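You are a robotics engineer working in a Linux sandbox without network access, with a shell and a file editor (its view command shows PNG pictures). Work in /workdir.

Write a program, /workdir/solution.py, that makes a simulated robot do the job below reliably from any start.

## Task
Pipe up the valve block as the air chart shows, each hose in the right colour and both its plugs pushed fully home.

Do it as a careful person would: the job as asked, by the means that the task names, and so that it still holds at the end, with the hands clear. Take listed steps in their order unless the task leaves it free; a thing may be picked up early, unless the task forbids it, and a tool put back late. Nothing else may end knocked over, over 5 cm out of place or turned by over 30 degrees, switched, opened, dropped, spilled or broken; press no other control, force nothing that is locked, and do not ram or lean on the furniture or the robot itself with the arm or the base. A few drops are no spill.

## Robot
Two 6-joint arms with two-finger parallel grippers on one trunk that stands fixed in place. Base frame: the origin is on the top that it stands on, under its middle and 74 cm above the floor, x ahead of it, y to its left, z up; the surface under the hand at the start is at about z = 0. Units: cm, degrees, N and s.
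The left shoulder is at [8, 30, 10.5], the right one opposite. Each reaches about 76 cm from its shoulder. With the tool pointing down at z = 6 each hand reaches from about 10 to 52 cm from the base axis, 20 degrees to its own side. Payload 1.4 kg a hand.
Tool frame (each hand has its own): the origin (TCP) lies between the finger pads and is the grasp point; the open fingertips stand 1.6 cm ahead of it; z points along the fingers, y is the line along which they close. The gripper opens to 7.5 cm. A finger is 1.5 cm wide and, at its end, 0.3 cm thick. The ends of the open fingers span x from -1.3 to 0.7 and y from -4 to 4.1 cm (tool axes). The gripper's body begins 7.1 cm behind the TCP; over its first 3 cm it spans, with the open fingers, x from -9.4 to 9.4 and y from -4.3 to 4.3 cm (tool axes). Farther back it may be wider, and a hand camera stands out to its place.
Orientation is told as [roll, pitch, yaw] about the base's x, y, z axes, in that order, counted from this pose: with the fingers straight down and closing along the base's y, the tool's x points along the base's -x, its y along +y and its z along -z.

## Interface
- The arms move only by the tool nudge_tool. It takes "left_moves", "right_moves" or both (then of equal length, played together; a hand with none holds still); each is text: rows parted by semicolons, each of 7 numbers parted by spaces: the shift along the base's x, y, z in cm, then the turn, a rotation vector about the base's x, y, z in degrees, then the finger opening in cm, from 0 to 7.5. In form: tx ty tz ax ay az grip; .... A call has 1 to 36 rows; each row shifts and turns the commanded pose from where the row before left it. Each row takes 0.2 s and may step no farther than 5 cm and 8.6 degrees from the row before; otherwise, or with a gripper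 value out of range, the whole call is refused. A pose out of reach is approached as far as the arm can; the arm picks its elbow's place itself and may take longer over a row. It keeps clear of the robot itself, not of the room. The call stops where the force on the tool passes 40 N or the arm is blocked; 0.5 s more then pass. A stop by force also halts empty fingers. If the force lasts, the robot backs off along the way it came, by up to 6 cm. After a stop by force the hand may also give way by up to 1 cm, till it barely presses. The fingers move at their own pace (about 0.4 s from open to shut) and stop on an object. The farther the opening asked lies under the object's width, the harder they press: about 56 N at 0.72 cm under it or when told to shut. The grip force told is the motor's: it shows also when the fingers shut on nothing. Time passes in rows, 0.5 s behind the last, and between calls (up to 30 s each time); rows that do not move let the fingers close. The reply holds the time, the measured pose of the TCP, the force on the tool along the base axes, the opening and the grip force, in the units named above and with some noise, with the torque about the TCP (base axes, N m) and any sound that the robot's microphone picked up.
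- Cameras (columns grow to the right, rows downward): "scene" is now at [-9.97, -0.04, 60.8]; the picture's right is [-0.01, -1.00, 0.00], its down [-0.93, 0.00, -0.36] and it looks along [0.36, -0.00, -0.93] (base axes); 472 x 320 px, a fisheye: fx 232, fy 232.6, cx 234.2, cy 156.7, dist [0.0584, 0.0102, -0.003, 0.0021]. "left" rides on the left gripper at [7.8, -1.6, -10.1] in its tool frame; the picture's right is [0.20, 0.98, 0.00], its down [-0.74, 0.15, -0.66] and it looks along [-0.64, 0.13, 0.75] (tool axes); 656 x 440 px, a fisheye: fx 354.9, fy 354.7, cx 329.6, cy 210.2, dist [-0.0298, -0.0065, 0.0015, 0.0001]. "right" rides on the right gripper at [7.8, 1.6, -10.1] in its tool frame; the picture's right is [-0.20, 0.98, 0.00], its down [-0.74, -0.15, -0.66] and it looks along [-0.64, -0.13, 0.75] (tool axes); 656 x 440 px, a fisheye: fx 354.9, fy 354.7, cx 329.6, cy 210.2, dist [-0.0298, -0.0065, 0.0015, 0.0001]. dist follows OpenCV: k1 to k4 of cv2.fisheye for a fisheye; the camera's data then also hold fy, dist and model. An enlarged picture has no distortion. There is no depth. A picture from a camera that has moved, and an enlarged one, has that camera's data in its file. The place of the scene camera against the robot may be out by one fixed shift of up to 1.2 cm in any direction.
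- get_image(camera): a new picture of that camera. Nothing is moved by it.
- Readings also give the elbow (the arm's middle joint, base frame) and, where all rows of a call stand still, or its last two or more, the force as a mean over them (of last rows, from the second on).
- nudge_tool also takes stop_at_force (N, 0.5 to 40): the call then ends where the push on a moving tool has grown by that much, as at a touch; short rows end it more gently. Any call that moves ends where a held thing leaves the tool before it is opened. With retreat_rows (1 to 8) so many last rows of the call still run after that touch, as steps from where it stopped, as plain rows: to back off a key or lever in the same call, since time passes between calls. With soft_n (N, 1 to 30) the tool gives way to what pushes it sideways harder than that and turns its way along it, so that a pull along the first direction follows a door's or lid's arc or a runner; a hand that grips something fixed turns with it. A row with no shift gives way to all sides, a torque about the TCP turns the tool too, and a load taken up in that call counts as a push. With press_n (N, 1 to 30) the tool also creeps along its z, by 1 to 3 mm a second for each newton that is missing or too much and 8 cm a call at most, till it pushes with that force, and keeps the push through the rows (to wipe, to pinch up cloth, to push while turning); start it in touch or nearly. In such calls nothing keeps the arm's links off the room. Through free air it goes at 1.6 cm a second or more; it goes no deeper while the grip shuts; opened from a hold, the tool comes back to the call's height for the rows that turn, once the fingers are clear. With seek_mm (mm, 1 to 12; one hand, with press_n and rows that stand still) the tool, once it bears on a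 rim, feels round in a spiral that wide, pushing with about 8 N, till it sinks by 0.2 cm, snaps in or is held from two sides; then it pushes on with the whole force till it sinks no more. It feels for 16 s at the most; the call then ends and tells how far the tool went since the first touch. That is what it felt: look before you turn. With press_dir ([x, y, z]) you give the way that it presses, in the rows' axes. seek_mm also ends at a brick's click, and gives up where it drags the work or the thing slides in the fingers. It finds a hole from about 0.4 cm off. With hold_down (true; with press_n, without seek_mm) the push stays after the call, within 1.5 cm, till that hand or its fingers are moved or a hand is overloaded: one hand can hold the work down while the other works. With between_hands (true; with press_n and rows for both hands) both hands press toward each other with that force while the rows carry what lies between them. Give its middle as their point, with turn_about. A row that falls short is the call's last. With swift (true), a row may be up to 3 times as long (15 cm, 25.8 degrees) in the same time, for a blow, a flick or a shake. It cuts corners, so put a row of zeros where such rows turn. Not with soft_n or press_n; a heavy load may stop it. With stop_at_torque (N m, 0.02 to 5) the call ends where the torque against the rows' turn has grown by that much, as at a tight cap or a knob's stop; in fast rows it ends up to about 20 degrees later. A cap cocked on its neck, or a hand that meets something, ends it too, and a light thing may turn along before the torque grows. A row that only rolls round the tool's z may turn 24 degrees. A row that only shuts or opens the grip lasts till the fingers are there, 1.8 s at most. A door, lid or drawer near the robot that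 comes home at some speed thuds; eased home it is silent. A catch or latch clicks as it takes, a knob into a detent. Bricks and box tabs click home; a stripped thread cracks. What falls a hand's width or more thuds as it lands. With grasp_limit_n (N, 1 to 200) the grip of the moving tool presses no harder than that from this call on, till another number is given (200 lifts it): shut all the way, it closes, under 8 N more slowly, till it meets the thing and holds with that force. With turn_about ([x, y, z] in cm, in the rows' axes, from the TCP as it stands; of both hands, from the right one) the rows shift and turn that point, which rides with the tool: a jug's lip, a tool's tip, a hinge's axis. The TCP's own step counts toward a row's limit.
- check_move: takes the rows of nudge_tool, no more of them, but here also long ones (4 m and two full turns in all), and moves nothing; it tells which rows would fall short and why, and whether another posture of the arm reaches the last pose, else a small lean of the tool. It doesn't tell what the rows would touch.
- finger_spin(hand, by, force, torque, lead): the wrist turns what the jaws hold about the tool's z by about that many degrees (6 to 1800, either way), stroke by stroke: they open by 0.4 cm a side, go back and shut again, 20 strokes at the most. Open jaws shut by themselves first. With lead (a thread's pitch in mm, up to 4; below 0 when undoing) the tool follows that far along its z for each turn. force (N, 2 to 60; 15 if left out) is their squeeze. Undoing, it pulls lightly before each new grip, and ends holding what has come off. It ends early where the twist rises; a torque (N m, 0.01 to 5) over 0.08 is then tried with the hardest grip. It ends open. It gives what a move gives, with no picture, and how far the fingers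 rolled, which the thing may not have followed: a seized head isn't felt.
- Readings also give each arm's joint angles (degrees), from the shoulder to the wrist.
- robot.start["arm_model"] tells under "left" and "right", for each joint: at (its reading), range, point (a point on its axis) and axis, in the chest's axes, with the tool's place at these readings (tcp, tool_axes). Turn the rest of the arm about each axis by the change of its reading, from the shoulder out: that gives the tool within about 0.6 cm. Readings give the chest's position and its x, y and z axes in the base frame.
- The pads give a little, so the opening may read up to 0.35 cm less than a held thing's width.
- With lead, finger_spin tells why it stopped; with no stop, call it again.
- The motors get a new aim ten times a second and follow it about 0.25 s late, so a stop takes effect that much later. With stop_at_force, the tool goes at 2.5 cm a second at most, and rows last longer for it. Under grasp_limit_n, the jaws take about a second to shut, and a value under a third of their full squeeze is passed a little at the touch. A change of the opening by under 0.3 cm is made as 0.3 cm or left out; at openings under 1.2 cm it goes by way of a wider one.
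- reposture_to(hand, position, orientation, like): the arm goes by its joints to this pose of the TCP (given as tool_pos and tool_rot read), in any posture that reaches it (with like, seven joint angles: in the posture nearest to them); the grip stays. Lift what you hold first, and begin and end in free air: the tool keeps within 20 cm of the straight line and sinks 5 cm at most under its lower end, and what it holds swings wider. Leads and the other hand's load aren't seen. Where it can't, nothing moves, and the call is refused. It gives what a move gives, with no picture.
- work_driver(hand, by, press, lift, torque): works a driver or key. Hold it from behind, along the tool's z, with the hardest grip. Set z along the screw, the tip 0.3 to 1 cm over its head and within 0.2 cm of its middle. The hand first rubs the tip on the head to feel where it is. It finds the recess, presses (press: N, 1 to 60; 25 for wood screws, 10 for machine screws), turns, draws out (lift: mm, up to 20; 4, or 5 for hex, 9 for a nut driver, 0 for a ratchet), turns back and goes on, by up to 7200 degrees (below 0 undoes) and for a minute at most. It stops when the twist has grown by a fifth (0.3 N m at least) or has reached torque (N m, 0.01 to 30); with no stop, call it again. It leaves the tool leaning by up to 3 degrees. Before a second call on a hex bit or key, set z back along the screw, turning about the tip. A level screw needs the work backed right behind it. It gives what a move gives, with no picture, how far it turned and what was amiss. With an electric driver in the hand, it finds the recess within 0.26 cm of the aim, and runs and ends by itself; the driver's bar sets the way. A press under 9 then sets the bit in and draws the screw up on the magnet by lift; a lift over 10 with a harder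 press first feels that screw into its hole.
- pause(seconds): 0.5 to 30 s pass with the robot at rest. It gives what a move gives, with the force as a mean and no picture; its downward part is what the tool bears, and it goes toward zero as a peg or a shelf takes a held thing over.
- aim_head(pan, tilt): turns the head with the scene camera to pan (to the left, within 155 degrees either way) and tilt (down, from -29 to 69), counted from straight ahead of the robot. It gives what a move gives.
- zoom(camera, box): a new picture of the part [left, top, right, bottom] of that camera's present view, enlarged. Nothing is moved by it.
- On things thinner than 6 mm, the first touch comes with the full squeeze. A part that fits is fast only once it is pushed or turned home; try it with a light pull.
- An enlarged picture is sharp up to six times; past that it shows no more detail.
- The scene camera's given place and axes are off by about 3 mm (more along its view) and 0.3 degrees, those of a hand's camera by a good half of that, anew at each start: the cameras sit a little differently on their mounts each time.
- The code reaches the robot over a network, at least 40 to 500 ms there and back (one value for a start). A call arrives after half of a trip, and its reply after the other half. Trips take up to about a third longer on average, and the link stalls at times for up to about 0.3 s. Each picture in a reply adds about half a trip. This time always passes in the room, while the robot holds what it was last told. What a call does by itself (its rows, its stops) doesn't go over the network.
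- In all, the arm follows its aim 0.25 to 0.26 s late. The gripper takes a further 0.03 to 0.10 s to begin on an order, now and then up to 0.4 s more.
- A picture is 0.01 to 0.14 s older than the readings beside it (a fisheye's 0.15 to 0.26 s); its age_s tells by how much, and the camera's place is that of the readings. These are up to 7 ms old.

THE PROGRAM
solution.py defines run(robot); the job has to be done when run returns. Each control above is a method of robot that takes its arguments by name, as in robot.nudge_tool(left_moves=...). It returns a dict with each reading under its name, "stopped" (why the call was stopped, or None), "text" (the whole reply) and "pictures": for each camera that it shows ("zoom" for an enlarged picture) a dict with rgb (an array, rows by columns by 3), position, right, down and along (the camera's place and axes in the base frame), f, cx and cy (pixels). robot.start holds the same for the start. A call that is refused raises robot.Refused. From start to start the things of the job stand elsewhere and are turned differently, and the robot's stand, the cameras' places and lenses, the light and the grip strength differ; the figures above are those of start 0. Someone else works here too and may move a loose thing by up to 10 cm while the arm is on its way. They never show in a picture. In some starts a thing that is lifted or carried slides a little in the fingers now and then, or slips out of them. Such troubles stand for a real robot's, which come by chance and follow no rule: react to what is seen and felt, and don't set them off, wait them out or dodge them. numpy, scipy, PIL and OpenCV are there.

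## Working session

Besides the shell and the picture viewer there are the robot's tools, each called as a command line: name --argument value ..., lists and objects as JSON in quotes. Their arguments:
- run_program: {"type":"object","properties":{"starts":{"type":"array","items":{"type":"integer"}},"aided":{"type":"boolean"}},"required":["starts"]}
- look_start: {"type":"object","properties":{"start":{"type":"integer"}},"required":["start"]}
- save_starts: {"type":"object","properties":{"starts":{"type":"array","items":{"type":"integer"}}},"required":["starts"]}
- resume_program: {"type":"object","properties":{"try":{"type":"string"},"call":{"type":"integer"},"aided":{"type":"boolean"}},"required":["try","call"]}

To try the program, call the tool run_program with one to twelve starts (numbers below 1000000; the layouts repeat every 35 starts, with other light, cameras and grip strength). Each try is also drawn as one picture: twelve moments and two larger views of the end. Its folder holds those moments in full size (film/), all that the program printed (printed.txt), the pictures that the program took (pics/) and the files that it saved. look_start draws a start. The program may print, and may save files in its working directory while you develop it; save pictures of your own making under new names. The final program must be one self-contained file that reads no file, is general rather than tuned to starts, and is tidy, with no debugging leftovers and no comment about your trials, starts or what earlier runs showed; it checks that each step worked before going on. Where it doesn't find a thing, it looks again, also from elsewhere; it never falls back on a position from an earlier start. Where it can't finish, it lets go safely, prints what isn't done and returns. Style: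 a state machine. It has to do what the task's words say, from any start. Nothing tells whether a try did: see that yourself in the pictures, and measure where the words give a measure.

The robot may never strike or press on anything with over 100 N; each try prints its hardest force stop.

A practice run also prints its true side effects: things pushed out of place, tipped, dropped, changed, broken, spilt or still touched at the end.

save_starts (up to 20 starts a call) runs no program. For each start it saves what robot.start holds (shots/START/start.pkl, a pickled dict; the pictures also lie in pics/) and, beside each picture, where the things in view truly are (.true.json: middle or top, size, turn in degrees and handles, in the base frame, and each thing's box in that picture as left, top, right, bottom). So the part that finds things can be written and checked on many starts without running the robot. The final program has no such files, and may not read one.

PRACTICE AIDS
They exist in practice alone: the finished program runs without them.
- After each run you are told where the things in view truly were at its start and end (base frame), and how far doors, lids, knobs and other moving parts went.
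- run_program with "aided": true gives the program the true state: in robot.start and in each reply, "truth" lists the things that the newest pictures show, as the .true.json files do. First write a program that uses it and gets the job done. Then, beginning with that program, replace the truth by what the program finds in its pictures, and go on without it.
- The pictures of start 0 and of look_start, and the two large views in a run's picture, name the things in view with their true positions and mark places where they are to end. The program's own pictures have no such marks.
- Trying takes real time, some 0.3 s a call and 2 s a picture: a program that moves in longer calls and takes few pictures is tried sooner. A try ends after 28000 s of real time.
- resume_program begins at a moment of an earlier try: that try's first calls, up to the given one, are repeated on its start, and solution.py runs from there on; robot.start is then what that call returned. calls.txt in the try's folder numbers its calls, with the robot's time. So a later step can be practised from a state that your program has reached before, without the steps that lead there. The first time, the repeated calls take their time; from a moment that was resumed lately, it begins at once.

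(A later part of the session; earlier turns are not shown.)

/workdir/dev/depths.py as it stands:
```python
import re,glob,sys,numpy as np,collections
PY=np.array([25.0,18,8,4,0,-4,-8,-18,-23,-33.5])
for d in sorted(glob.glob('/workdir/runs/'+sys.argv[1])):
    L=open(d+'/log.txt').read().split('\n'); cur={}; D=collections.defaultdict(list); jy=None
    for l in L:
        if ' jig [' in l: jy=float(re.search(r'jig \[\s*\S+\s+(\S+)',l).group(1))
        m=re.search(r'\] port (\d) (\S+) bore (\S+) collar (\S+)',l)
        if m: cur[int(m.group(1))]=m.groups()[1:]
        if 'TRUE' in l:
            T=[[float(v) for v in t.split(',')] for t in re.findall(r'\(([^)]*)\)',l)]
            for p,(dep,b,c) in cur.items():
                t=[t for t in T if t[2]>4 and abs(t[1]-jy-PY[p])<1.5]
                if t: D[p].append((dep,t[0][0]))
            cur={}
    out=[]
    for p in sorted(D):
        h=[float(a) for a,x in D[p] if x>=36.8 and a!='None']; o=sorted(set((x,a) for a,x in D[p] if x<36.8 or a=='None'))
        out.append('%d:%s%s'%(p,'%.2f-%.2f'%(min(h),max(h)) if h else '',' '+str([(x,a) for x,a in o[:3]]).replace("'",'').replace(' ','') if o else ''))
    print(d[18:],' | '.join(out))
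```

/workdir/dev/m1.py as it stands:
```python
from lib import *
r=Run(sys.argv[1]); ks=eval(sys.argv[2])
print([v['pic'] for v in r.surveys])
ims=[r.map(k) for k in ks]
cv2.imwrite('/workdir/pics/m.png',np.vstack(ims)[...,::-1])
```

run_program --starts '[0,2,14,15,16,17,18,19,47,46,41,38]' --aided true

```text
start 0: the program ran to its end; ended at 1086 s after 563 calls; force stops 0; side effects: none; picture: runs/017_start0/film.png
truly, at the start (base frame, cm): blue air hose middle [31.1, 28.4, 0.3]; blue hose plug middle [31.7, 47.4, 0.7], turned 177.0 degrees; blue hose plug middle [30.4, 9.3, 0.7], turned -2.0 degrees; blue air hose middle [17.5, 23.7, 0.3]; blue hose plug middle [23.6, 41.8, 0.7], turned 160.0 degrees; blue hose plug middle [11.3, 5.7, 0.7], turned -18.0 degrees; orange air hose middle [27.7, -7.7, 0.4]; orange hose plug middle [24.5, 11.0, 1.1], turned -179.0 degrees; orange hose plug middle [32.1, -26.3, 0.6], turned 13.0 degrees; orange air hose middle [19.4, -8.3, 0.4]; orange hose plug middle [15.9, 10.4, 0.6], turned -173.0 degrees; orange hose plug middle [24.5, -26.7, 0.6], turned 15.0 degrees; white air hose middle [23.0, 4.7, 0.5]; white hose plug middle [27.7, 28.8, 0.7], turned 169.0 degrees; white hose plug middle [15.2, -18.3, 0.7], turned -61.0 degrees; blue stock tote middle [32.0, -55.0, 3.8], turned -90.0 degrees
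truly, at the end (base frame, cm): blue air hose middle [27.1, 19.6, 3.3]; blue hose plug middle [36.8, 23.0, 4.5], turned -91.0 degrees; blue hose plug middle [36.8, 13.0, 4.5], turned -176.0 degrees; blue air hose middle [28.1, 19.6, 3.2]; blue hose plug middle [36.8, 30.0, 4.5], turned -89.0 degrees; blue hose plug middle [36.8, 9.0, 4.5], turned 131.0 degrees; orange air hose middle [27.0, -7.7, 2.8]; orange hose plug middle [36.8, -3.0, 4.5], turned 89.0 degrees; orange hose plug middle [36.8, -13.0, 4.5], turned 91.0 degrees; orange air hose middle [27.8, -8.4, 2.8]; orange hose plug middle [36.8, 1.0, 4.5], turned 89.0 degrees; orange hose plug middle [36.8, -18.0, 4.5], turned 91.0 degrees; white air hose middle [27.8, -11.1, 3.7]; white hose plug middle [36.8, 5.0, 4.5], turned 90.0 degrees; white hose plug middle [36.9, -28.5, 4.5], turned 90.0 degrees
All hoses are fitted.

start 2: the program ran to its end; ended at 1031 s after 561 calls; force stops 0; side effects: none; picture: runs/017_start2/film.png
truly, at the start (base frame, cm): blue air hose middle [31.1, 22.2, 0.3]; blue hose plug middle [31.9, 41.2, 0.7], turned 176.0 degrees; blue hose plug middle [30.3, 3.1, 0.7], turned -2.0 degrees; blue air hose middle [26.0, 26.5, 0.3]; blue hose plug middle [28.1, 45.5, 0.7], turned 172.0 degrees; blue hose plug middle [24.0, 7.6, 0.7], turned -6.0 degrees; orange air hose middle [31.7, -26.8, 0.3]; orange hose plug middle [31.7, -7.7, 0.7], turned 179.0 degrees; orange hose plug middle [31.8, -45.8, 0.7], turned 1.0 degrees; orange air hose middle [21.2, -24.3, 0.3]; orange hose plug middle [18.4, -5.5, 0.7], turned -173.0 degrees; orange hose plug middle [24.0, -43.2, 0.7], turned 9.0 degrees; white air hose middle [16.6, 6.5, 0.3]; white hose plug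 middle [14.7, 31.0, 0.7], turned 5.0 degrees; white hose plug middle [18.6, -18.0, 0.7], turned 5.0 degrees; blue stock tote middle [32.0, 60.0, 3.8], turned -90.0 degrees
truly, at the end (base frame, cm): blue air hose middle [28.1, 14.5, 2.7]; blue air hose middle [26.9, 13.1, 2.8]; orange air hose middle [27.8, -13.5, 3.0]; orange hose plug middle [36.8, -23.0, 4.5], turned 90.0 degrees; orange air hose middle [26.7, -13.1, 3.1]; orange hose plug middle [36.8, -8.0, 4.5], turned -90.0 degrees; orange hose plug middle [36.8, -18.0, 4.5], turned -107.0 degrees; white air hose middle [27.5, -16.8, 2.2]; white hose plug middle [36.8, -33.5, 4.5], turned -90.0 degrees
All hoses are fitted.

start 14: the program ran to its end; ended at 1240 s after 607 calls; force stops 0; side effects: none; picture: runs/017_start14/film.png
truly, at the start (base frame, cm): blue air hose middle [19.2, 22.2, 1.1]; blue hose plug middle [23.3, 40.8, 0.6], turned 168.0 degrees; blue hose plug middle [15.2, 3.6, 0.7], turned -12.0 degrees; blue air hose middle [20.2, 29.0, 0.5]; blue hose plug middle [14.2, 47.1, 0.6], turned -161.0 degrees; blue hose plug middle [27.4, 11.4, 0.7], turned 18.0 degrees; orange air hose middle [21.9, -7.6, 0.4]; orange hose plug middle [16.2, 10.5, 0.6], turned 22.0 degrees; orange hose plug middle [24.6, -26.4, 0.6], turned -176.0 degrees; orange air hose middle [29.0, -16.2, 0.3]; orange hose plug middle [28.5, 2.9, 0.7], turned 172.0 degrees; orange hose plug middle [29.4, -35.2, 0.7], turned 1.0 degrees; white air hose middle [24.3, 14.3, 0.4]; white hose plug middle [27.4, 38.6, 0.7], turned -7.0 degrees; white hose plug middle [21.2, -10.1, 0.7], turned -131.0 degrees; blue stock tote middle [32.0, -50.0, 3.8], turned -90.0 degrees
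truly, at the end (base frame, cm): blue air hose middle [27.1, 24.5, 3.9]; blue air hose middle [27.9, 24.9, 3.5]; blue hose plug middle [36.8, 14.0, 4.5], turned 92.0 degrees; orange air hose middle [27.8, -3.5, 2.6]; orange hose plug middle [36.8, 6.0, 4.5], turned -89.0 degrees; orange hose plug middle [36.8, -13.0, 4.5], turned -91.0 degrees; orange air hose middle [26.9, -2.5, 2.6]; orange hose plug middle [36.8, 2.0, 4.5], turned 87.0 degrees; orange hose plug middle [36.8, -8.0, 4.5], turned -91.0 degrees; white air hose middle [27.4, -6.3, 3.2]; white hose plug middle [36.8, 10.0, 4.5], turned 84.0 degrees; white hose plug middle [36.8, -23.5, 4.5], turned -90.0 degrees
All hoses are fitted.

start 15: the program ran to its end; ended at 1129 s after 579 calls; force stops 0; side effects: none; picture: runs/017_start15/film.png
truly, at the start (base frame, cm): blue air hose middle [32.6, 19.5, 0.3]; blue hose plug middle [31.1, 38.5, 0.7], turned -177.0 degrees; blue hose plug middle [34.1, 0.5, 0.7], turned 5.0 degrees; blue air hose middle [17.8, 13.5, 0.3]; blue hose plug middle [23.2, 31.7, 0.7], turned 163.0 degrees; blue hose plug middle [12.5, -4.8, 0.7], turned -16.0 degrees; orange air hose middle [18.3, -12.5, 0.5]; orange hose plug middle [17.3, 6.5, 0.6], turned 1.0 degrees; orange hose plug middle [19.4, -31.6, 0.7], turned -169.0 degrees; orange air hose middle [21.0, -20.4, 0.3]; orange hose plug middle [25.6, -2.0, 0.7], turned 162.0 degrees; orange hose plug middle [16.4, -38.9, 0.7], turned -13.0 degrees; white air hose middle [27.6, 5.3, 0.3]; white hose plug middle [27.4, 29.8, 0.7], turned 1.0 degrees; white hose plug middle [27.8, -19.3, 0.7], turned 1.0 degrees; blue stock tote middle [32.0, 60.0, 3.8], turned -90.0 degrees
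truly, at the end (base frame, cm): blue air hose middle [26.8, 13.1, 3.0]; blue air hose middle [28.1, 14.4, 3.0]; orange air hose middle [27.7, -13.4, 2.9]; orange hose plug middle [36.8, -23.0, 4.5], turned -90.0 degrees; orange air hose middle [26.8, -13.0, 3.1]; orange hose plug middle [36.8, -8.0, 4.5], turned 90.0 degrees; orange hose plug middle [36.8, -18.0, 4.5], turned 91.0 degrees; white air hose middle [27.7, -16.1, 2.3]; white hose plug middle [36.8, -33.5, 4.5], turned -91.0 degrees
All hoses are fitted.

start 16: the program ran to its end; ended at 1201 s after 601 calls; force stops 0; side effects: none; picture: runs/017_start16/film.png
truly, at the start (base frame, cm): blue air hose middle [33.7, 23.3, 0.3]; blue hose plug middle [33.1, 42.3, 0.7], turned -179.0 degrees; blue hose plug middle [34.4, 4.3, 0.7], turned 3.0 degrees; blue air hose middle [21.3, 25.3, 0.3]; blue hose plug middle [26.0, 6.8, 0.7], turned 15.0 degrees; orange air hose middle [31.8, -23.1, 0.3]; orange hose plug middle [31.5, -4.0, 0.7], turned 180.0 degrees; orange hose plug middle [32.1, -42.1, 0.7], turned 1.0 degrees; orange air hose middle [16.9, -17.4, 0.3]; orange hose plug middle [15.4, 1.6, 0.7], turned -177.0 degrees; orange hose plug middle [18.4, -36.4, 0.7], turned 5.0 degrees; white air hose middle [19.8, 5.5, 0.3]; white hose plug middle [17.8, 29.9, 0.7], turned 5.0 degrees; white hose plug middle [21.9, -19.0, 0.7], turned 5.0 degrees; blue stock tote middle [32.0, 60.0, 3.8], turned -90.0 degrees; blue stock tote middle [62.0, 60.0, 3.8], turned -90.0 degrees
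truly, at the end (base frame, cm): blue air hose middle [26.9, 13.4, 2.7]; blue hose plug middle [36.8, 18.0, 4.5], turned 89.0 degrees; blue hose plug middle [36.8, 8.0, 4.5], turned 90.0 degrees; blue air hose middle [28.1, 14.4, 2.8]; blue hose plug middle [36.8, 25.0, 4.5], turned -89.0 degrees; blue hose plug middle [36.8, 4.0, 4.5], turned -112.0 degrees; orange air hose middle [27.7, -13.5, 3.0]; orange hose plug middle [36.8, -4.0, 4.5], turned 90.0 degrees; orange hose plug middle [36.8, -23.0, 4.5], turned 92.0 degrees; orange air hose middle [26.8, -13.1, 3.0]; orange hose plug middle [36.9, -18.0, 4.5], turned -90.0 degrees; white air hose middle [27.5, -16.8, 2.2]; white hose plug middle [36.8, -33.5, 4.5], turned -95.0 degrees
All hoses are fitted.

start 17: the program ran to its end; ended at 1314 s after 638 calls; force stops 0; side effects: none; picture: runs/017_start17/film.png
truly, at the start (base frame, cm): blue air hose middle [31.9, 24.1, 0.3]; blue hose plug middle [29.7, 43.1, 0.7], turned -175.0 degrees; blue hose plug middle [34.2, 5.2, 0.7], turned 7.0 degrees; blue air hose middle [24.8, 22.1, 0.3]; blue hose plug middle [26.2, 41.1, 0.7], turned 175.0 degrees; blue hose plug middle [23.4, 3.1, 0.7], turned -4.0 degrees; orange air hose middle [19.2, -13.3, 0.6]; orange hose plug middle [13.6, 4.8, 0.6], turned 18.0 degrees; orange hose plug middle [22.1, -32.0, 0.6], turned -177.0 degrees; orange air hose middle [28.1, -23.8, 0.3]; orange hose plug middle [32.5, -5.2, 0.7], turned 165.0 degrees; orange hose plug middle [23.8, -42.3, 0.7], turned -13.0 degrees; white air hose middle [17.6, -10.8, 0.3]; white hose plug middle [22.1, 13.3, 0.7], turned 176.0 degrees; blue stock tote middle [32.0, 60.0, 3.8], turned -90.0 degrees; blue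 stock tote middle [62.0, 60.0, 3.8], turned -90.0 degrees
truly, at the end (base frame, cm): blue air hose middle [28.1, 14.5, 2.9]; blue hose plug middle [36.8, 25.0, 4.5], turned -88.0 degrees; blue air hose middle [27.0, 11.4, 3.8]; orange air hose middle [27.7, -13.8, 3.1]; orange hose plug middle [36.8, -23.0, 4.5], turned -90.0 degrees; orange air hose middle [28.5, -14.8, 4.7]; orange hose plug middle [36.8, -18.0, 4.5], turned -99.0 degrees; white air hose middle [27.3, -16.5, 2.6]; white hose plug middle [36.8, -33.5, 4.5], turned 90.0 degrees
All hoses are fitted.

start 18: the program ran to its end; ended at 1587 s after 811 calls; force stops 0; side effects: none; picture: runs/017_start18/film.png
truly, at the start (base frame, cm): blue air hose middle [31.2, 25.2, 0.3]; blue hose plug middle [32.4, 44.2, 0.7], turned 175.0 degrees; blue hose plug middle [30.1, 6.1, 0.7], turned -3.0 degrees; blue air hose middle [16.9, 12.8, 0.3]; blue hose plug middle [17.6, 31.9, 0.7], turned 177.0 degrees; blue hose plug middle [16.3, -6.2, 0.7], turned -1.0 degrees; orange air hose middle [31.9, -27.2, 0.3]; orange hose plug middle [30.3, -8.2, 0.7], turned -176.0 degrees; orange hose plug middle [33.6, -46.1, 0.7], turned 6.0 degrees; orange air hose middle [13.3, -15.0, 0.3]; orange hose plug middle [12.9, 4.0, 0.7], turned -180.0 degrees; white air hose middle [17.6, -1.9, 0.3]; white hose plug middle [18.7, 22.6, 0.7], turned -2.0 degrees; white hose plug middle [16.5, -26.4, 0.7], turned -2.0 degrees; blue stock tote middle [32.0, 60.0, 3.8], turned -90.0 degrees; blue stock tote middle [62.0, 60.0, 3.8], turned -90.0 degrees
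truly, at the end (base frame, cm): blue air hose middle [28.0, 14.4, 3.2]; blue hose plug middle [36.8, 25.0, 4.5], turned -90.0 degrees; blue hose plug middle [36.8, 4.0, 4.5], turned 95.0 degrees; blue air hose middle [26.9, 12.9, 3.5]; blue hose plug middle [36.8, 18.0, 4.5], turned 91.0 degrees; blue hose plug middle [36.8, 8.0, 4.5], turned 90.0 degrees; orange air hose middle [27.8, -13.5, 2.8]; orange hose plug middle [36.8, -4.0, 4.5], turned 89.0 degrees; orange hose plug middle [36.8, -23.0, 4.5], turned 91.0 degrees; orange air hose middle [26.9, -12.7, 2.8]; orange hose plug middle [36.8, -8.0, 4.5], turned -79.0 degrees; orange hose plug middle [36.8, -18.0, 4.5], turned -90.0 degrees; white air hose middle [27.0, -17.0, 3.2]; white hose plug middle [36.8, 0.0, 4.5], turned 79.0 degrees; white hose plug middle [36.8, -33.5, 4.5], turned 95.0 degrees
All hoses are fitted.

start 19: the program ran to its end; ended at 1109 s after 559 calls; force stops 0; side effects: none; picture: runs/017_start19/film.png
truly, at the start (base frame, cm): blue air hose middle [18.4, 13.9, 0.3]; blue hose plug middle [21.9, 32.7, 0.7], turned 169.0 degrees; blue hose plug middle [15.1, -4.8, 0.7], turned -10.0 degrees; blue air hose middle [28.9, 22.0, 0.3]; blue hose plug middle [34.8, 40.2, 0.7], turned 161.0 degrees; blue hose plug middle [23.0, 3.9, 0.7], turned -18.0 degrees; orange air hose middle [26.2, -20.0, 0.3]; orange hose plug middle [30.4, -1.4, 0.7], turned 168.0 degrees; orange hose plug middle [22.1, -38.6, 0.7], turned -12.0 degrees; orange air hose middle [19.3, -21.9, 0.4]; orange hose plug middle [28.1, -5.0, 0.6], turned 151.0 degrees; white air hose middle [20.8, -3.8, 0.5]; white hose plug middle [21.8, 20.7, 0.7], turned 172.0 degrees; white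 hose plug middle [23.2, -28.0, 0.8], turned -148.0 degrees; blue stock tote middle [32.0, 60.0, 3.8], turned -90.0 degrees; blue stock tote middle [62.0, 60.0, 3.8], turned -90.0 degrees
truly, at the end (base frame, cm): blue air hose middle [28.1, 14.4, 3.0]; blue hose plug middle [36.8, 4.0, 4.5], turned 94.0 degrees; blue air hose middle [26.8, 13.1, 3.0]; blue hose plug middle [36.8, 8.0, 4.5], turned -92.0 degrees; orange air hose middle [27.0, -12.9, 2.5]; orange hose plug middle [36.8, -8.0, 4.5], turned -89.0 degrees; orange hose plug middle [36.8, -18.0, 4.5], turned 96.0 degrees; orange air hose middle [27.6, -13.5, 3.3]; orange hose plug middle [36.8, -4.0, 4.5], turned 84.0 degrees; orange hose plug middle [36.8, -23.0, 4.5], turned -91.0 degrees; white air hose middle [27.3, -16.7, 3.4]; white hose plug middle [36.8, 0.0, 4.5], turned 90.0 degrees; white hose plug middle [36.8, -33.5, 4.5], turned 90.0 degrees
All hoses are fitted.

start 47: the program ran to its end; ended at 1166 s after 851 calls; force stops 0; side effects: none; picture: runs/017_start47/film.png
truly, at the start (base frame, cm): blue air hose middle [34.8, 24.3, 0.3]; blue hose plug middle [36.3, 43.3, 0.7], turned 175.0 degrees; blue hose plug middle [33.5, 5.3, 0.7], turned -4.0 degrees; blue air hose middle [25.3, 27.1, 0.3]; blue hose plug middle [24.1, 46.1, 0.7], turned -178.0 degrees; blue hose plug middle [26.6, 8.1, 0.7], turned 4.0 degrees; orange air hose middle [32.3, -22.5, 0.3]; orange hose plug middle [30.5, -3.6, 0.7], turned -176.0 degrees; orange hose plug middle [34.2, -41.5, 0.7], turned 6.0 degrees; orange air hose middle [23.3, -25.7, 0.3]; orange hose plug middle [26.5, -6.9, 0.7], turned 169.0 degrees; orange hose plug middle [20.1, -44.5, 0.7], turned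 -9.0 degrees; white air hose middle [17.7, -3.3, 0.3]; white hose plug middle [15.2, 21.2, 0.7], turned 7.0 degrees; white hose plug middle [20.3, -27.7, 0.7], turned 6.0 degrees; blue stock tote middle [32.0, 60.0, 3.8], turned -90.0 degrees
truly, at the end (base frame, cm): blue air hose middle [34.8, 24.3, 0.3]; blue hose plug middle [36.3, 43.3, 0.7], turned 175.0 degrees; blue hose plug middle [33.5, 5.3, 0.7], turned -4.0 degrees; blue air hose middle [28.0, 14.3, 3.3]; blue hose plug middle [36.8, 25.0, 4.5], turned -90.0 degrees; blue hose plug middle [36.8, 4.0, 4.5], turned -93.0 degrees; orange air hose middle [27.6, -13.5, 3.7]; orange hose plug middle [36.8, -23.0, 4.5], turned 92.0 degrees; orange air hose middle [27.1, -12.3, 2.7]; orange hose plug middle [36.8, -18.0, 4.5], turned -90.0 degrees; white air hose middle [27.2, -16.4, 3.3]; white hose plug middle [36.8, 0.0, 4.5], turned 90.0 degrees; white hose plug middle [36.8, -33.5, 4.5], turned 94.0 degrees
Stopping, as too many moves have failed. Not done: blue hose.

start 46: the program ran to its end; ended at 1547 s after 833 calls; force stops 0; side effects: none; picture: runs/017_start46/film.png
truly, at the start (base frame, cm): blue air hose middle [30.9, 27.6, 0.3]; blue hose plug middle [32.9, 46.6, 0.7], turned 173.0 degrees; blue hose plug middle [28.9, 8.7, 0.7], turned -5.0 degrees; blue air hose middle [14.1, 16.8, 0.3]; blue hose plug middle [11.2, -2.0, 0.7], turned -11.0 degrees; orange air hose middle [31.7, -18.9, 0.3]; orange hose plug middle [31.2, 0.1, 0.7], turned -180.0 degrees; orange hose plug middle [32.2, -37.9, 0.7], turned 2.0 degrees; orange air hose middle [16.2, -12.7, 0.5]; orange hose plug middle [22.1, 5.2, 0.7], turned 156.0 degrees; white air hose middle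 [18.1, -11.5, 0.3]; white hose plug middle [16.2, 12.9, 0.7], turned 5.0 degrees; white hose plug middle [20.1, -36.0, 0.7], turned 5.0 degrees; blue stock tote middle [32.0, 60.0, 3.8], turned -90.0 degrees; blue stock tote middle [62.0, 60.0, 3.8], turned -90.0 degrees; blue stock tote middle [32.0, -60.0, 3.8], turned -90.0 degrees
truly, at the end (base frame, cm): blue air hose middle [27.4, 14.5, 2.7]; blue hose plug middle [36.8, 18.0, 4.5], turned -89.0 degrees; blue hose plug middle [36.8, 8.0, 4.5], turned -102.0 degrees; blue air hose middle [27.9, 14.5, 3.5]; blue hose plug middle [36.8, 25.0, 4.5], turned -91.0 degrees; blue hose plug middle [36.8, 4.0, 4.5], turned 96.0 degrees; orange air hose middle [27.9, -13.5, 2.6]; orange hose plug middle [36.8, -23.0, 4.5], turned 93.0 degrees; orange air hose middle [27.2, -11.7, 2.6]; orange hose plug middle [36.8, -18.0, 4.5], turned -91.0 degrees; white air hose middle [27.2, -16.8, 2.9]; white hose plug middle [36.8, 0.0, 4.5], turned -88.0 degrees; white hose plug middle [36.8, -33.5, 4.5], turned 94.0 degrees
All hoses are fitted.

start 41: the program ran to its end; ended at 1343 s after 628 calls; force stops 0; side effects: none; picture: runs/017_start41/film.png
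truly, at the start (base frame, cm): blue air hose middle [33.0, 21.5, 0.3]; blue hose plug middle [34.3, 40.5, 0.7], turned 1.0 degrees; blue hose plug middle [31.2, 2.6, 0.7], turned 156.0 degrees; blue air hose middle [31.4, 28.5, 0.6]; blue hose plug middle [28.7, 47.4, 0.6], turned -175.0 degrees; blue hose plug middle [35.7, 10.0, 0.7], turned 10.0 degrees; orange air hose middle [21.7, -11.9, 0.3]; orange hose plug middle [22.0, 7.1, 0.7], turned 178.0 degrees; orange hose plug middle [21.4, -30.9, 0.7], turned 0.0 degrees; orange air hose middle [30.1, -24.9, 0.3]; orange hose plug middle [32.7, -6.0, 0.7], turned 171.0 degrees; orange hose plug middle [27.7, -43.8, 0.7], turned -7.0 degrees; white air hose middle [18.1, -6.2, 0.3]; white hose plug middle [19.7, 18.2, 0.7], turned -3.0 degrees; white hose plug middle [16.7, -30.8, 0.7], turned -3.0 degrees; blue stock tote middle [32.0, 60.0, 3.8], turned -90.0 degrees
truly, at the end (base frame, cm): blue air hose middle [28.0, 14.4, 3.4]; blue hose plug middle [36.8, 25.0, 4.5], turned -89.0 degrees; blue hose plug middle [36.8, 4.0, 4.5], turned 91.0 degrees; blue air hose middle [27.1, 13.0, 3.1]; blue hose plug middle [36.8, 18.0, 4.5], turned -91.0 degrees; blue hose plug middle [36.8, 8.0, 4.5], turned 89.0 degrees; orange air hose middle [27.7, -13.5, 3.0]; orange hose plug middle [36.8, -4.0, 4.5], turned -89.0 degrees; orange hose plug middle [36.8, -23.0, 4.5], turned -91.0 degrees; orange air hose middle [26.8, -13.0, 3.1]; orange hose plug middle [36.8, -8.0, 4.5], turned -90.0 degrees; orange hose plug middle [36.8, -18.0, 4.5], turned -94.0 degrees; white air hose middle [27.5, -16.7, 2.1]; white hose plug middle [36.8, 0.0, 4.5], turned 89.0 degrees; white hose plug middle [36.8, -33.5, 4.5],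 turned -91.0 degrees
All hoses are fitted.

start 38: the program ran to its end; ended at 1361 s after 658 calls; force stops 0; side effects: none; picture: runs/017_start38/film.png
truly, at the start (base frame, cm): blue air hose middle [21.4, 12.1, 0.7]; blue hose plug middle [23.1, 30.3, 0.6], turned 7.0 degrees; blue hose plug middle [11.3, -3.0, 0.7], turned 133.0 degrees; blue air hose middle [31.4, 26.6, 0.3]; blue hose plug middle [29.7, 45.6, 0.7], turned -176.0 degrees; blue hose plug middle [33.1, 7.6, 0.7], turned 6.0 degrees; orange air hose middle [33.7, -27.9, 0.3]; orange hose plug middle [32.0, -8.9, 0.7], turned -176.0 degrees; orange hose plug middle [35.5, -46.8, 0.7], turned 6.0 degrees; orange air hose middle [14.4, -13.1, 0.4]; orange hose plug middle [11.0, 5.5, 0.7], turned 18.0 degrees; white air hose middle [17.8, 9.9, 0.3]; white hose plug middle [19.2, 34.2, 0.7], turned -10.0 degrees; white hose plug middle [16.6, -14.6, 0.7], turned -9.0 degrees; blue stock tote middle [32.0, 60.0, 3.8], turned -90.0 degrees; blue stock tote middle [62.0, 60.0, 3.8], turned -90.0 degrees
truly, at the end (base frame, cm): blue air hose middle [26.9, 13.1, 3.1]; blue air hose middle [28.1, 14.5, 3.0]; orange air hose middle [27.8, -13.4, 2.7]; orange hose plug middle [36.8, -23.0, 4.5], turned -92.0 degrees; orange air hose middle [26.9, -12.8, 2.7]; orange hose plug middle [36.8, -8.0, 4.5], turned -89.0 degrees; orange hose plug middle [36.8, -18.0, 4.5], turned -90.0 degrees; white air hose middle [27.1, -16.8, 3.1]; white hose plug middle [36.8, -33.5, 4.5], turned -91.0 degrees
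All hoses are fitted.
```

```bash
cd /workdir/dev; grep -l BUG ../runs/017*/log.txt; for d in ../runs/017*; do echo "$d moves $(grep -c MOVE $d/log.txt) shifts $(grep -c 'MOVE shift' $d/log.txt) pushes $(grep -c 'MOVE push' $d/log.txt)"; grep SNAG $d/log.txt | cut -c1-150; done; python sumlog.py 017_start47 | cut -c1-150; grep -A12 "STATE survey" ../runs/017_start47/log.txt | tail -40 | cut -c1-200
```

```text
../runs/017_start0 moves 15 shifts 4 pushes 0
[312 578s p137] SNAG the plug is not where it was 
[429 797s p188] SNAG stopped in row 18 (left hand): the force on the tool changed by as much as was asked; the commanded pose now lies on the row's li
../runs/017_start14 moves 16 shifts 5 pushes 0
[327 606s p147] SNAG the plug is not where it was 
[457 890s p201] SNAG the hand did not arrive 
../runs/017_start15 moves 14 shifts 4 pushes 0
../runs/017_start16 moves 15 shifts 5 pushes 0
../runs/017_start17 moves 19 shifts 8 pushes 0
[84 173s p40] SNAG stopped in row 3 (right hand): the force on the tool changed by as much as was asked; the commanded pose now lies on the row's line
../runs/017_start18 moves 27 shifts 12 pushes 0
[347 588s p150] SNAG the fingers have missed the hose 
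[371 639s p162] SNAG the plug sits badly in the fingers 
[603 1099s p260] SNAG the plug sits badly in the fingers 
[665 1252s p286] SNAG the plug sits badly in the fingers 
[693 1321s p298] SNAG the plug sits badly in the fingers 
[755 1478s p324] SNAG the plug sits badly in the fingers 
../runs/017_start19 moves 15 shifts 5 pushes 0
[359 696s p154] SNAG the fingers have missed the hose 
../runs/017_start2 moves 14 shifts 4 pushes 0
../runs/017_start38 moves 19 shifts 9 pushes 0
[556 1121s p239] SNAG a pose is out of reach 
../runs/017_start41 moves 16 shifts 6 pushes 0
../runs/017_start46 moves 24 shifts 12 pushes 1
[779 1443s p329] SNAG the plug sits badly in the fingers 
../runs/017_start47 moves 14 shifts 5 pushes 1
[89 132s p40] SNAG the hand did not arrive 
[140 229s p61] SNAG the fingers have missed the hose 
[169 299s p75] SNAG the hose is not where it was 
== 017_start47
14 MOVE fit 0.08 right orange [26.27 -7.65  0.7 ] 82.50 port 6 (0, 0) 
     align n5 [-0.45 -0.05  0.05]  0:3 3:2 6:3 9:8 11.5:13 <-0.13 -0.16 -0.23> 0:-1 <-0.13>
     align n5 [-0.42 -0.02  0.03]  0:3 3:4 6:7 9:7 11.5:16 <1.01 0.04 0.04> 14:19 16:19* 17:24 0:6 <1.47>
82 MOVE shift 4.73 right orange [ 16.06 -35.73   0.7 ] -105.00 port None (0.0, 0.0) 
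    [89 132s p40] SNAG the hand did not arrive 
100 MOVE push 0.00 left orange [36.51 -8.63  4.5 ] 0.18 port 6 (0.0, 0.0) 
  3:5 6:9 9:10 11.5:11 <1.6 -0.02 -0.01> 14:14 16:17 18:20 20:20 <1.62> 0:4 <1.62>
134 MOVE shift 5.62 right orange [ 17.33 -35.95   0.7 ] -97.50 port None (0.0, 0.0) 
    [140 229s p61] SNAG the fingers have missed the hose 
149 MOVE shift 5.89 right orange [ 16.86 -33.73   0.7 ] -105.00 port None (0.0, 0.0) 
166 MOVE shift 8.03 left orange [ 15.39 -34.71   0.7 ] -112.50 port None (0.0, 0.0) 
    [169 299s p75] SNAG the hose is not where it was 
178 MOVE shift 8.15 left orange [ 15.39 -34.71   0.7 ] -112.50 port None (0.0, 0.0) 
195 MOVE fit 0.18 right orange [ 25.94 -34.33   0.7 ] -75.00 port 7 (0, 0) 
     align n6 [-0.37  0.03  0.08]  0:3 3:4 6:7 9:10 11.5:11 <-0.12 -0.06 -0.25> 0:-0 <-0.12>
     align n5 [-0.38  0.06  0.08]  0:2 3:2 6:7 9:8 11.5:19 <1.07 0.03 0.03> 14:19* 15:24 0:3 <1.48>
262 MOVE fit 3.09 right orange [ 34.   -42.55   0.7 ] -90.00 port 8 (15, 14) 
     align n10 [-0.16 -0.03  0.22]  0:2 3:1 6:1 9:5 11.5:7 <0.17 0.08 0.09> 0:-1 <0.15>
     align n5 [-0.34 -0.03  0.05]  0:4 3:8 6:11 9:8 11.5:10 <0.84 0.07 0.05> 14:21 16:25* 17:27 0:3 <1.43>
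338 MOVE fit 4.50 right orange [26.01  3.11  0.7 ] 67.50 port 5 (0, 0) 
     align n5 [-0.4   0.01  0.03]  0:4 3:2 6:5 9:6 11.5:11 <0.92 0.04 0.04> 14:18 16:16* 17:20 0:2 <1.47>
383 MOVE fit 0.00 right white [15.13 20.35  0.7 ] 97.50 port 4 (0, 0) 
     align n4 [-0.53 -0.06  0.13]  0:1 3:1 6:5 9:8 11.5:8 <0.93 0.03 0.05> 14:15 16:17 18:18* 19:20 0:1 <1.55>
429 MOVE fit 0.34 right white [ 26.13 -35.24   0.7 ] -52.50 port 9 (0, 0) 
     align n5 [-0.38 -0.    0.11]  0:4 3:3 6:6 9:17 11.5:16* <1.48 0.08 0.06> 12.5:21 0:2 <1.48>
471 MOVE fit 0.04 left blue [26.27  7.45  0.7 ] -82.50 port 3 (0, 0) 
     align n5 [-0.48  0.03  0.06]  0:3 3:6 6:6 9:9 11.5:8 <0.65 0.02 0.04> 14:14 16:19 18:17* 19:21 0:3 <1.48>
517 MOVE fit 4.72 left blue [20.2  32.15  0.7 ] 90.00 port 0 (0, 14) 
     align n10 [-0.18 -0.16  0.19]  0:2 3:1 6:5 9:5 11.5:8 <0.41 -0.07 0.08> 14:11 16:19 18:16* 19:23 0:-2 <1.46>
[827 1144s p419]   hose blue [(35.8, 43.1, 90, 0.97), (33.4, 4.7, -90, 0.79)] 1
[827 1144s p419]   TRUE b(36.3,43.3,0.7) b(36.8,25.0,4.5) b(33.5,5.3,0.7) b(36.8,4.0,4.5) o(36.8,-4.0,4.5) o(36.8,-8.0,4.5) o(36.8,-18.0,4.5) o(36.8,-23.0,4.5) w(36.8,0.0,4.5) w(36.8,-33.5,4.5)
[827 1144s p419] STATE plan
[827 1144s p419] STATE look_again
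[830 1150s p420] STATE survey
[833 1150s p423]   hose white [4, 9] 0
[833 1150s p423]   hose blue [0, 3] 0
[833 1150s p423]   hose orange [5, 8] 0
[833 1150s p423]   hose orange [6, 7] 0
[833 1150s p423]   hose blue [(35.8, 43.1, 90, 0.98), (33.2, 4.7, -90, 0.8)] 1
[833 1150s p423]   TRUE b(36.3,43.3,0.7) b(36.8,25.0,4.5) b(33.5,5.3,0.7) b(36.8,4.0,4.5) o(36.8,-4.0,4.5) o(36.8,-8.0,4.5) o(36.8,-18.0,4.5) o(36.8,-23.0,4.5) w(36.8,0.0,4.5) w(36.8,-33.5,4.5)
[833 1150s p423] STATE plan
[833 1150s p423] STATE look_again
[836 1155s p424] STATE survey
[839 1155s p427]   hose white [4, 9] 0
[839 1155s p427]   hose blue [0, 3] 0
[839 1155s p427]   hose orange [5, 8] 0
[839 1155s p427]   hose orange [6, 7] 0
[839 1155s p427]   hose blue [(35.8, 43.1, 90, 0.97), (33.2, 4.7, -90, 0.79)] 1
[839 1155s p427]   TRUE b(36.3,43.3,0.7) b(36.8,25.0,4.5) b(33.5,5.3,0.7) b(36.8,4.0,4.5) o(36.8,-4.0,4.5) o(36.8,-8.0,4.5) o(36.8,-18.0,4.5) o(36.8,-23.0,4.5) w(36.8,0.0,4.5) w(36.8,-33.5,4.5)
[839 1155s p427] STATE plan
[839 1155s p427] STATE look_again
[842 1160s p428] STATE survey
[845 1160s p431]   hose white [4, 9] 0
[845 1160s p431]   hose blue [0, 3] 0
[845 1160s p431]   hose orange [5, 8] 0
[845 1160s p431]   hose orange [6, 7] 0
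[845 1160s p431]   hose blue [(35.8, 43.1, 90, 0.97), (33.4, 4.7, -90, 0.83)] 1
[845 1160s p431]   TRUE b(36.3,43.3,0.7) b(36.8,25.0,4.5) b(33.5,5.3,0.7) b(36.8,4.0,4.5) o(36.8,-4.0,4.5) o(36.8,-8.0,4.5) o(36.8,-18.0,4.5) o(36.8,-23.0,4.5) w(36.8,0.0,4.5) w(36.8,-33.5,4.5)
[845 1160s p431] STATE plan
[845 1160s p431] STATE look_again
[848 1166s p432] STATE survey
[851 1166s p435]   hose white [4, 9] 0
[851 1166s p435]   hose blue [0, 3] 0
[851 1166s p435]   hose orange [5, 8] 0
[851 1166s p435]   hose orange [6, 7] 0
[851 1166s p435]   hose blue [(35.8, 43.1, 90, 0.98), (33.4, 4.7, -90, 0.8)] 1
[851 1166s p435]   TRUE b(36.3,43.3,0.7) b(36.8,25.0,4.5) b(33.5,5.3,0.7) b(36.8,4.0,4.5) o(36.8,-4.0,4.5) o(36.8,-8.0,4.5) o(36.8,-18.0,4.5) o(36.8,-23.0,4.5) w(36.8,0.0,4.5) w(36.8,-33.5,4.5)
[851 1166s p435] STATE plan
[851 1166s p435] STATE let_go
```

```bash
cd /workdir/dev; python depths.py '017*'; python m1.py 017_start47 "[0,-5,-1]"
```

```text
start0 0:1.66-1.66 | 1:1.64-1.68 | 2:1.58-1.66 | 3:1.62-1.64 | 4:1.64-1.64 | 5:1.62-1.64 | 6:1.64-1.64 | 7:1.64-1.66 | 8:1.64-1.66
start14 0:1.66-1.66 | 1:1.62-1.66 | 2:1.64-1.70 | 3:1.58-1.68 | 4:1.68-1.70 | 5:1.68-1.68 | 6:1.68-1.68 | 7:1.62-1.64 | 8:1.64-1.66
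start15 0:1.64-1.64 | 1:1.62-1.64 | 2:1.64-1.66 | 3:1.64-1.66 | 4:1.62-1.68 | 5:1.64-1.66 | 6:1.60-1.66 | 8:1.64-1.64 | 9:1.62-1.62
start16 0:1.64-1.64 | 1:1.64-1.66 | 2:1.66-1.66 | 3:1.64-1.66 | 4:1.64-1.64 | 5:1.66-1.68 | 6:1.62-1.66 | 8:1.66-1.68 | 9:1.66-1.68
start17 0:1.60-1.60 | 1:1.60-1.62 | 2:1.60-1.62 | 3:1.60-1.62 | 4:1.60-1.62 | 5:1.60-1.62 | 6:1.60-1.64 | 7:1.56-1.66 | 8:1.64-1.66
start18 0:1.64-1.66 | 1:1.64-1.66 | 3:1.66-1.66 | 4:1.62-1.66 | 5:1.64-1.68 | 6:1.64-1.68 | 7:1.66-1.68 | 8:1.66-1.68 | 9:1.68-1.68
start19 0:1.64-1.66 | 1:1.64-1.66 | 2:1.64-1.64 | 3:1.64-1.66 | 5:1.62-1.64 | 6:1.62-1.64 | 7:1.66-1.66 | 8:1.66-1.66 | 9:1.66-1.66
start2 0:1.62-1.64 | 1:1.62-1.64 | 2:1.66-1.66 | 3:1.68-1.68 | 4:1.66-1.66 | 5:1.66-1.70 | 6:1.68-1.68 | 7:1.56-1.66 | 8:1.64-1.66
start38 0:1.64-1.64 | 1:1.64-1.66 | 2:1.66-1.66 | 3:1.64-1.64 | 4:1.62-1.64 | 5:1.66-1.66 | 6:1.62-1.66 | 7:1.66-1.68 | 8:1.66-1.66
start41 0:1.62-1.64 | 1:1.62-1.64 | 3:1.60-1.62 | 4:1.62-1.66 | 5:1.64-1.66 | 6:1.64-1.64 | 7:1.66-1.68 | 8:1.66-1.66 | 9:1.66-1.66
start46 1:1.64-1.70 | 2:1.66-1.68 | 3:1.64-1.68 | 4:1.64-1.68 | 5:1.64-1.66 | 6:1.56-1.68 | 7:1.62-1.64 | 8:1.62-1.64 | 9:1.62-1.64
start47 0:1.66-1.66 | 3:1.64-1.64 | 4:1.62-1.62 | 5:1.64-1.64 | 6:1.52-1.64 | 7:1.64-1.64 | 8:1.60-1.62 | 9:1.62-1.64
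[10, 39, 46, 60, 67, 74, 81, 88, 117, 150, 169, 188, 207, 226, 251, 255, 259, 263, 267, 271, 275, 279, 283, 287, 291, 295, 299, 303, 307, 311, 315, 319, 323, 327, 331, 335, 339, 343, 347, 351, 355, 359, 363, 367, 371, 375, 379, 383, 387, 391, 395, 399, 403, 407, 411, 415, 419, 423, 427, 431, 435]
```

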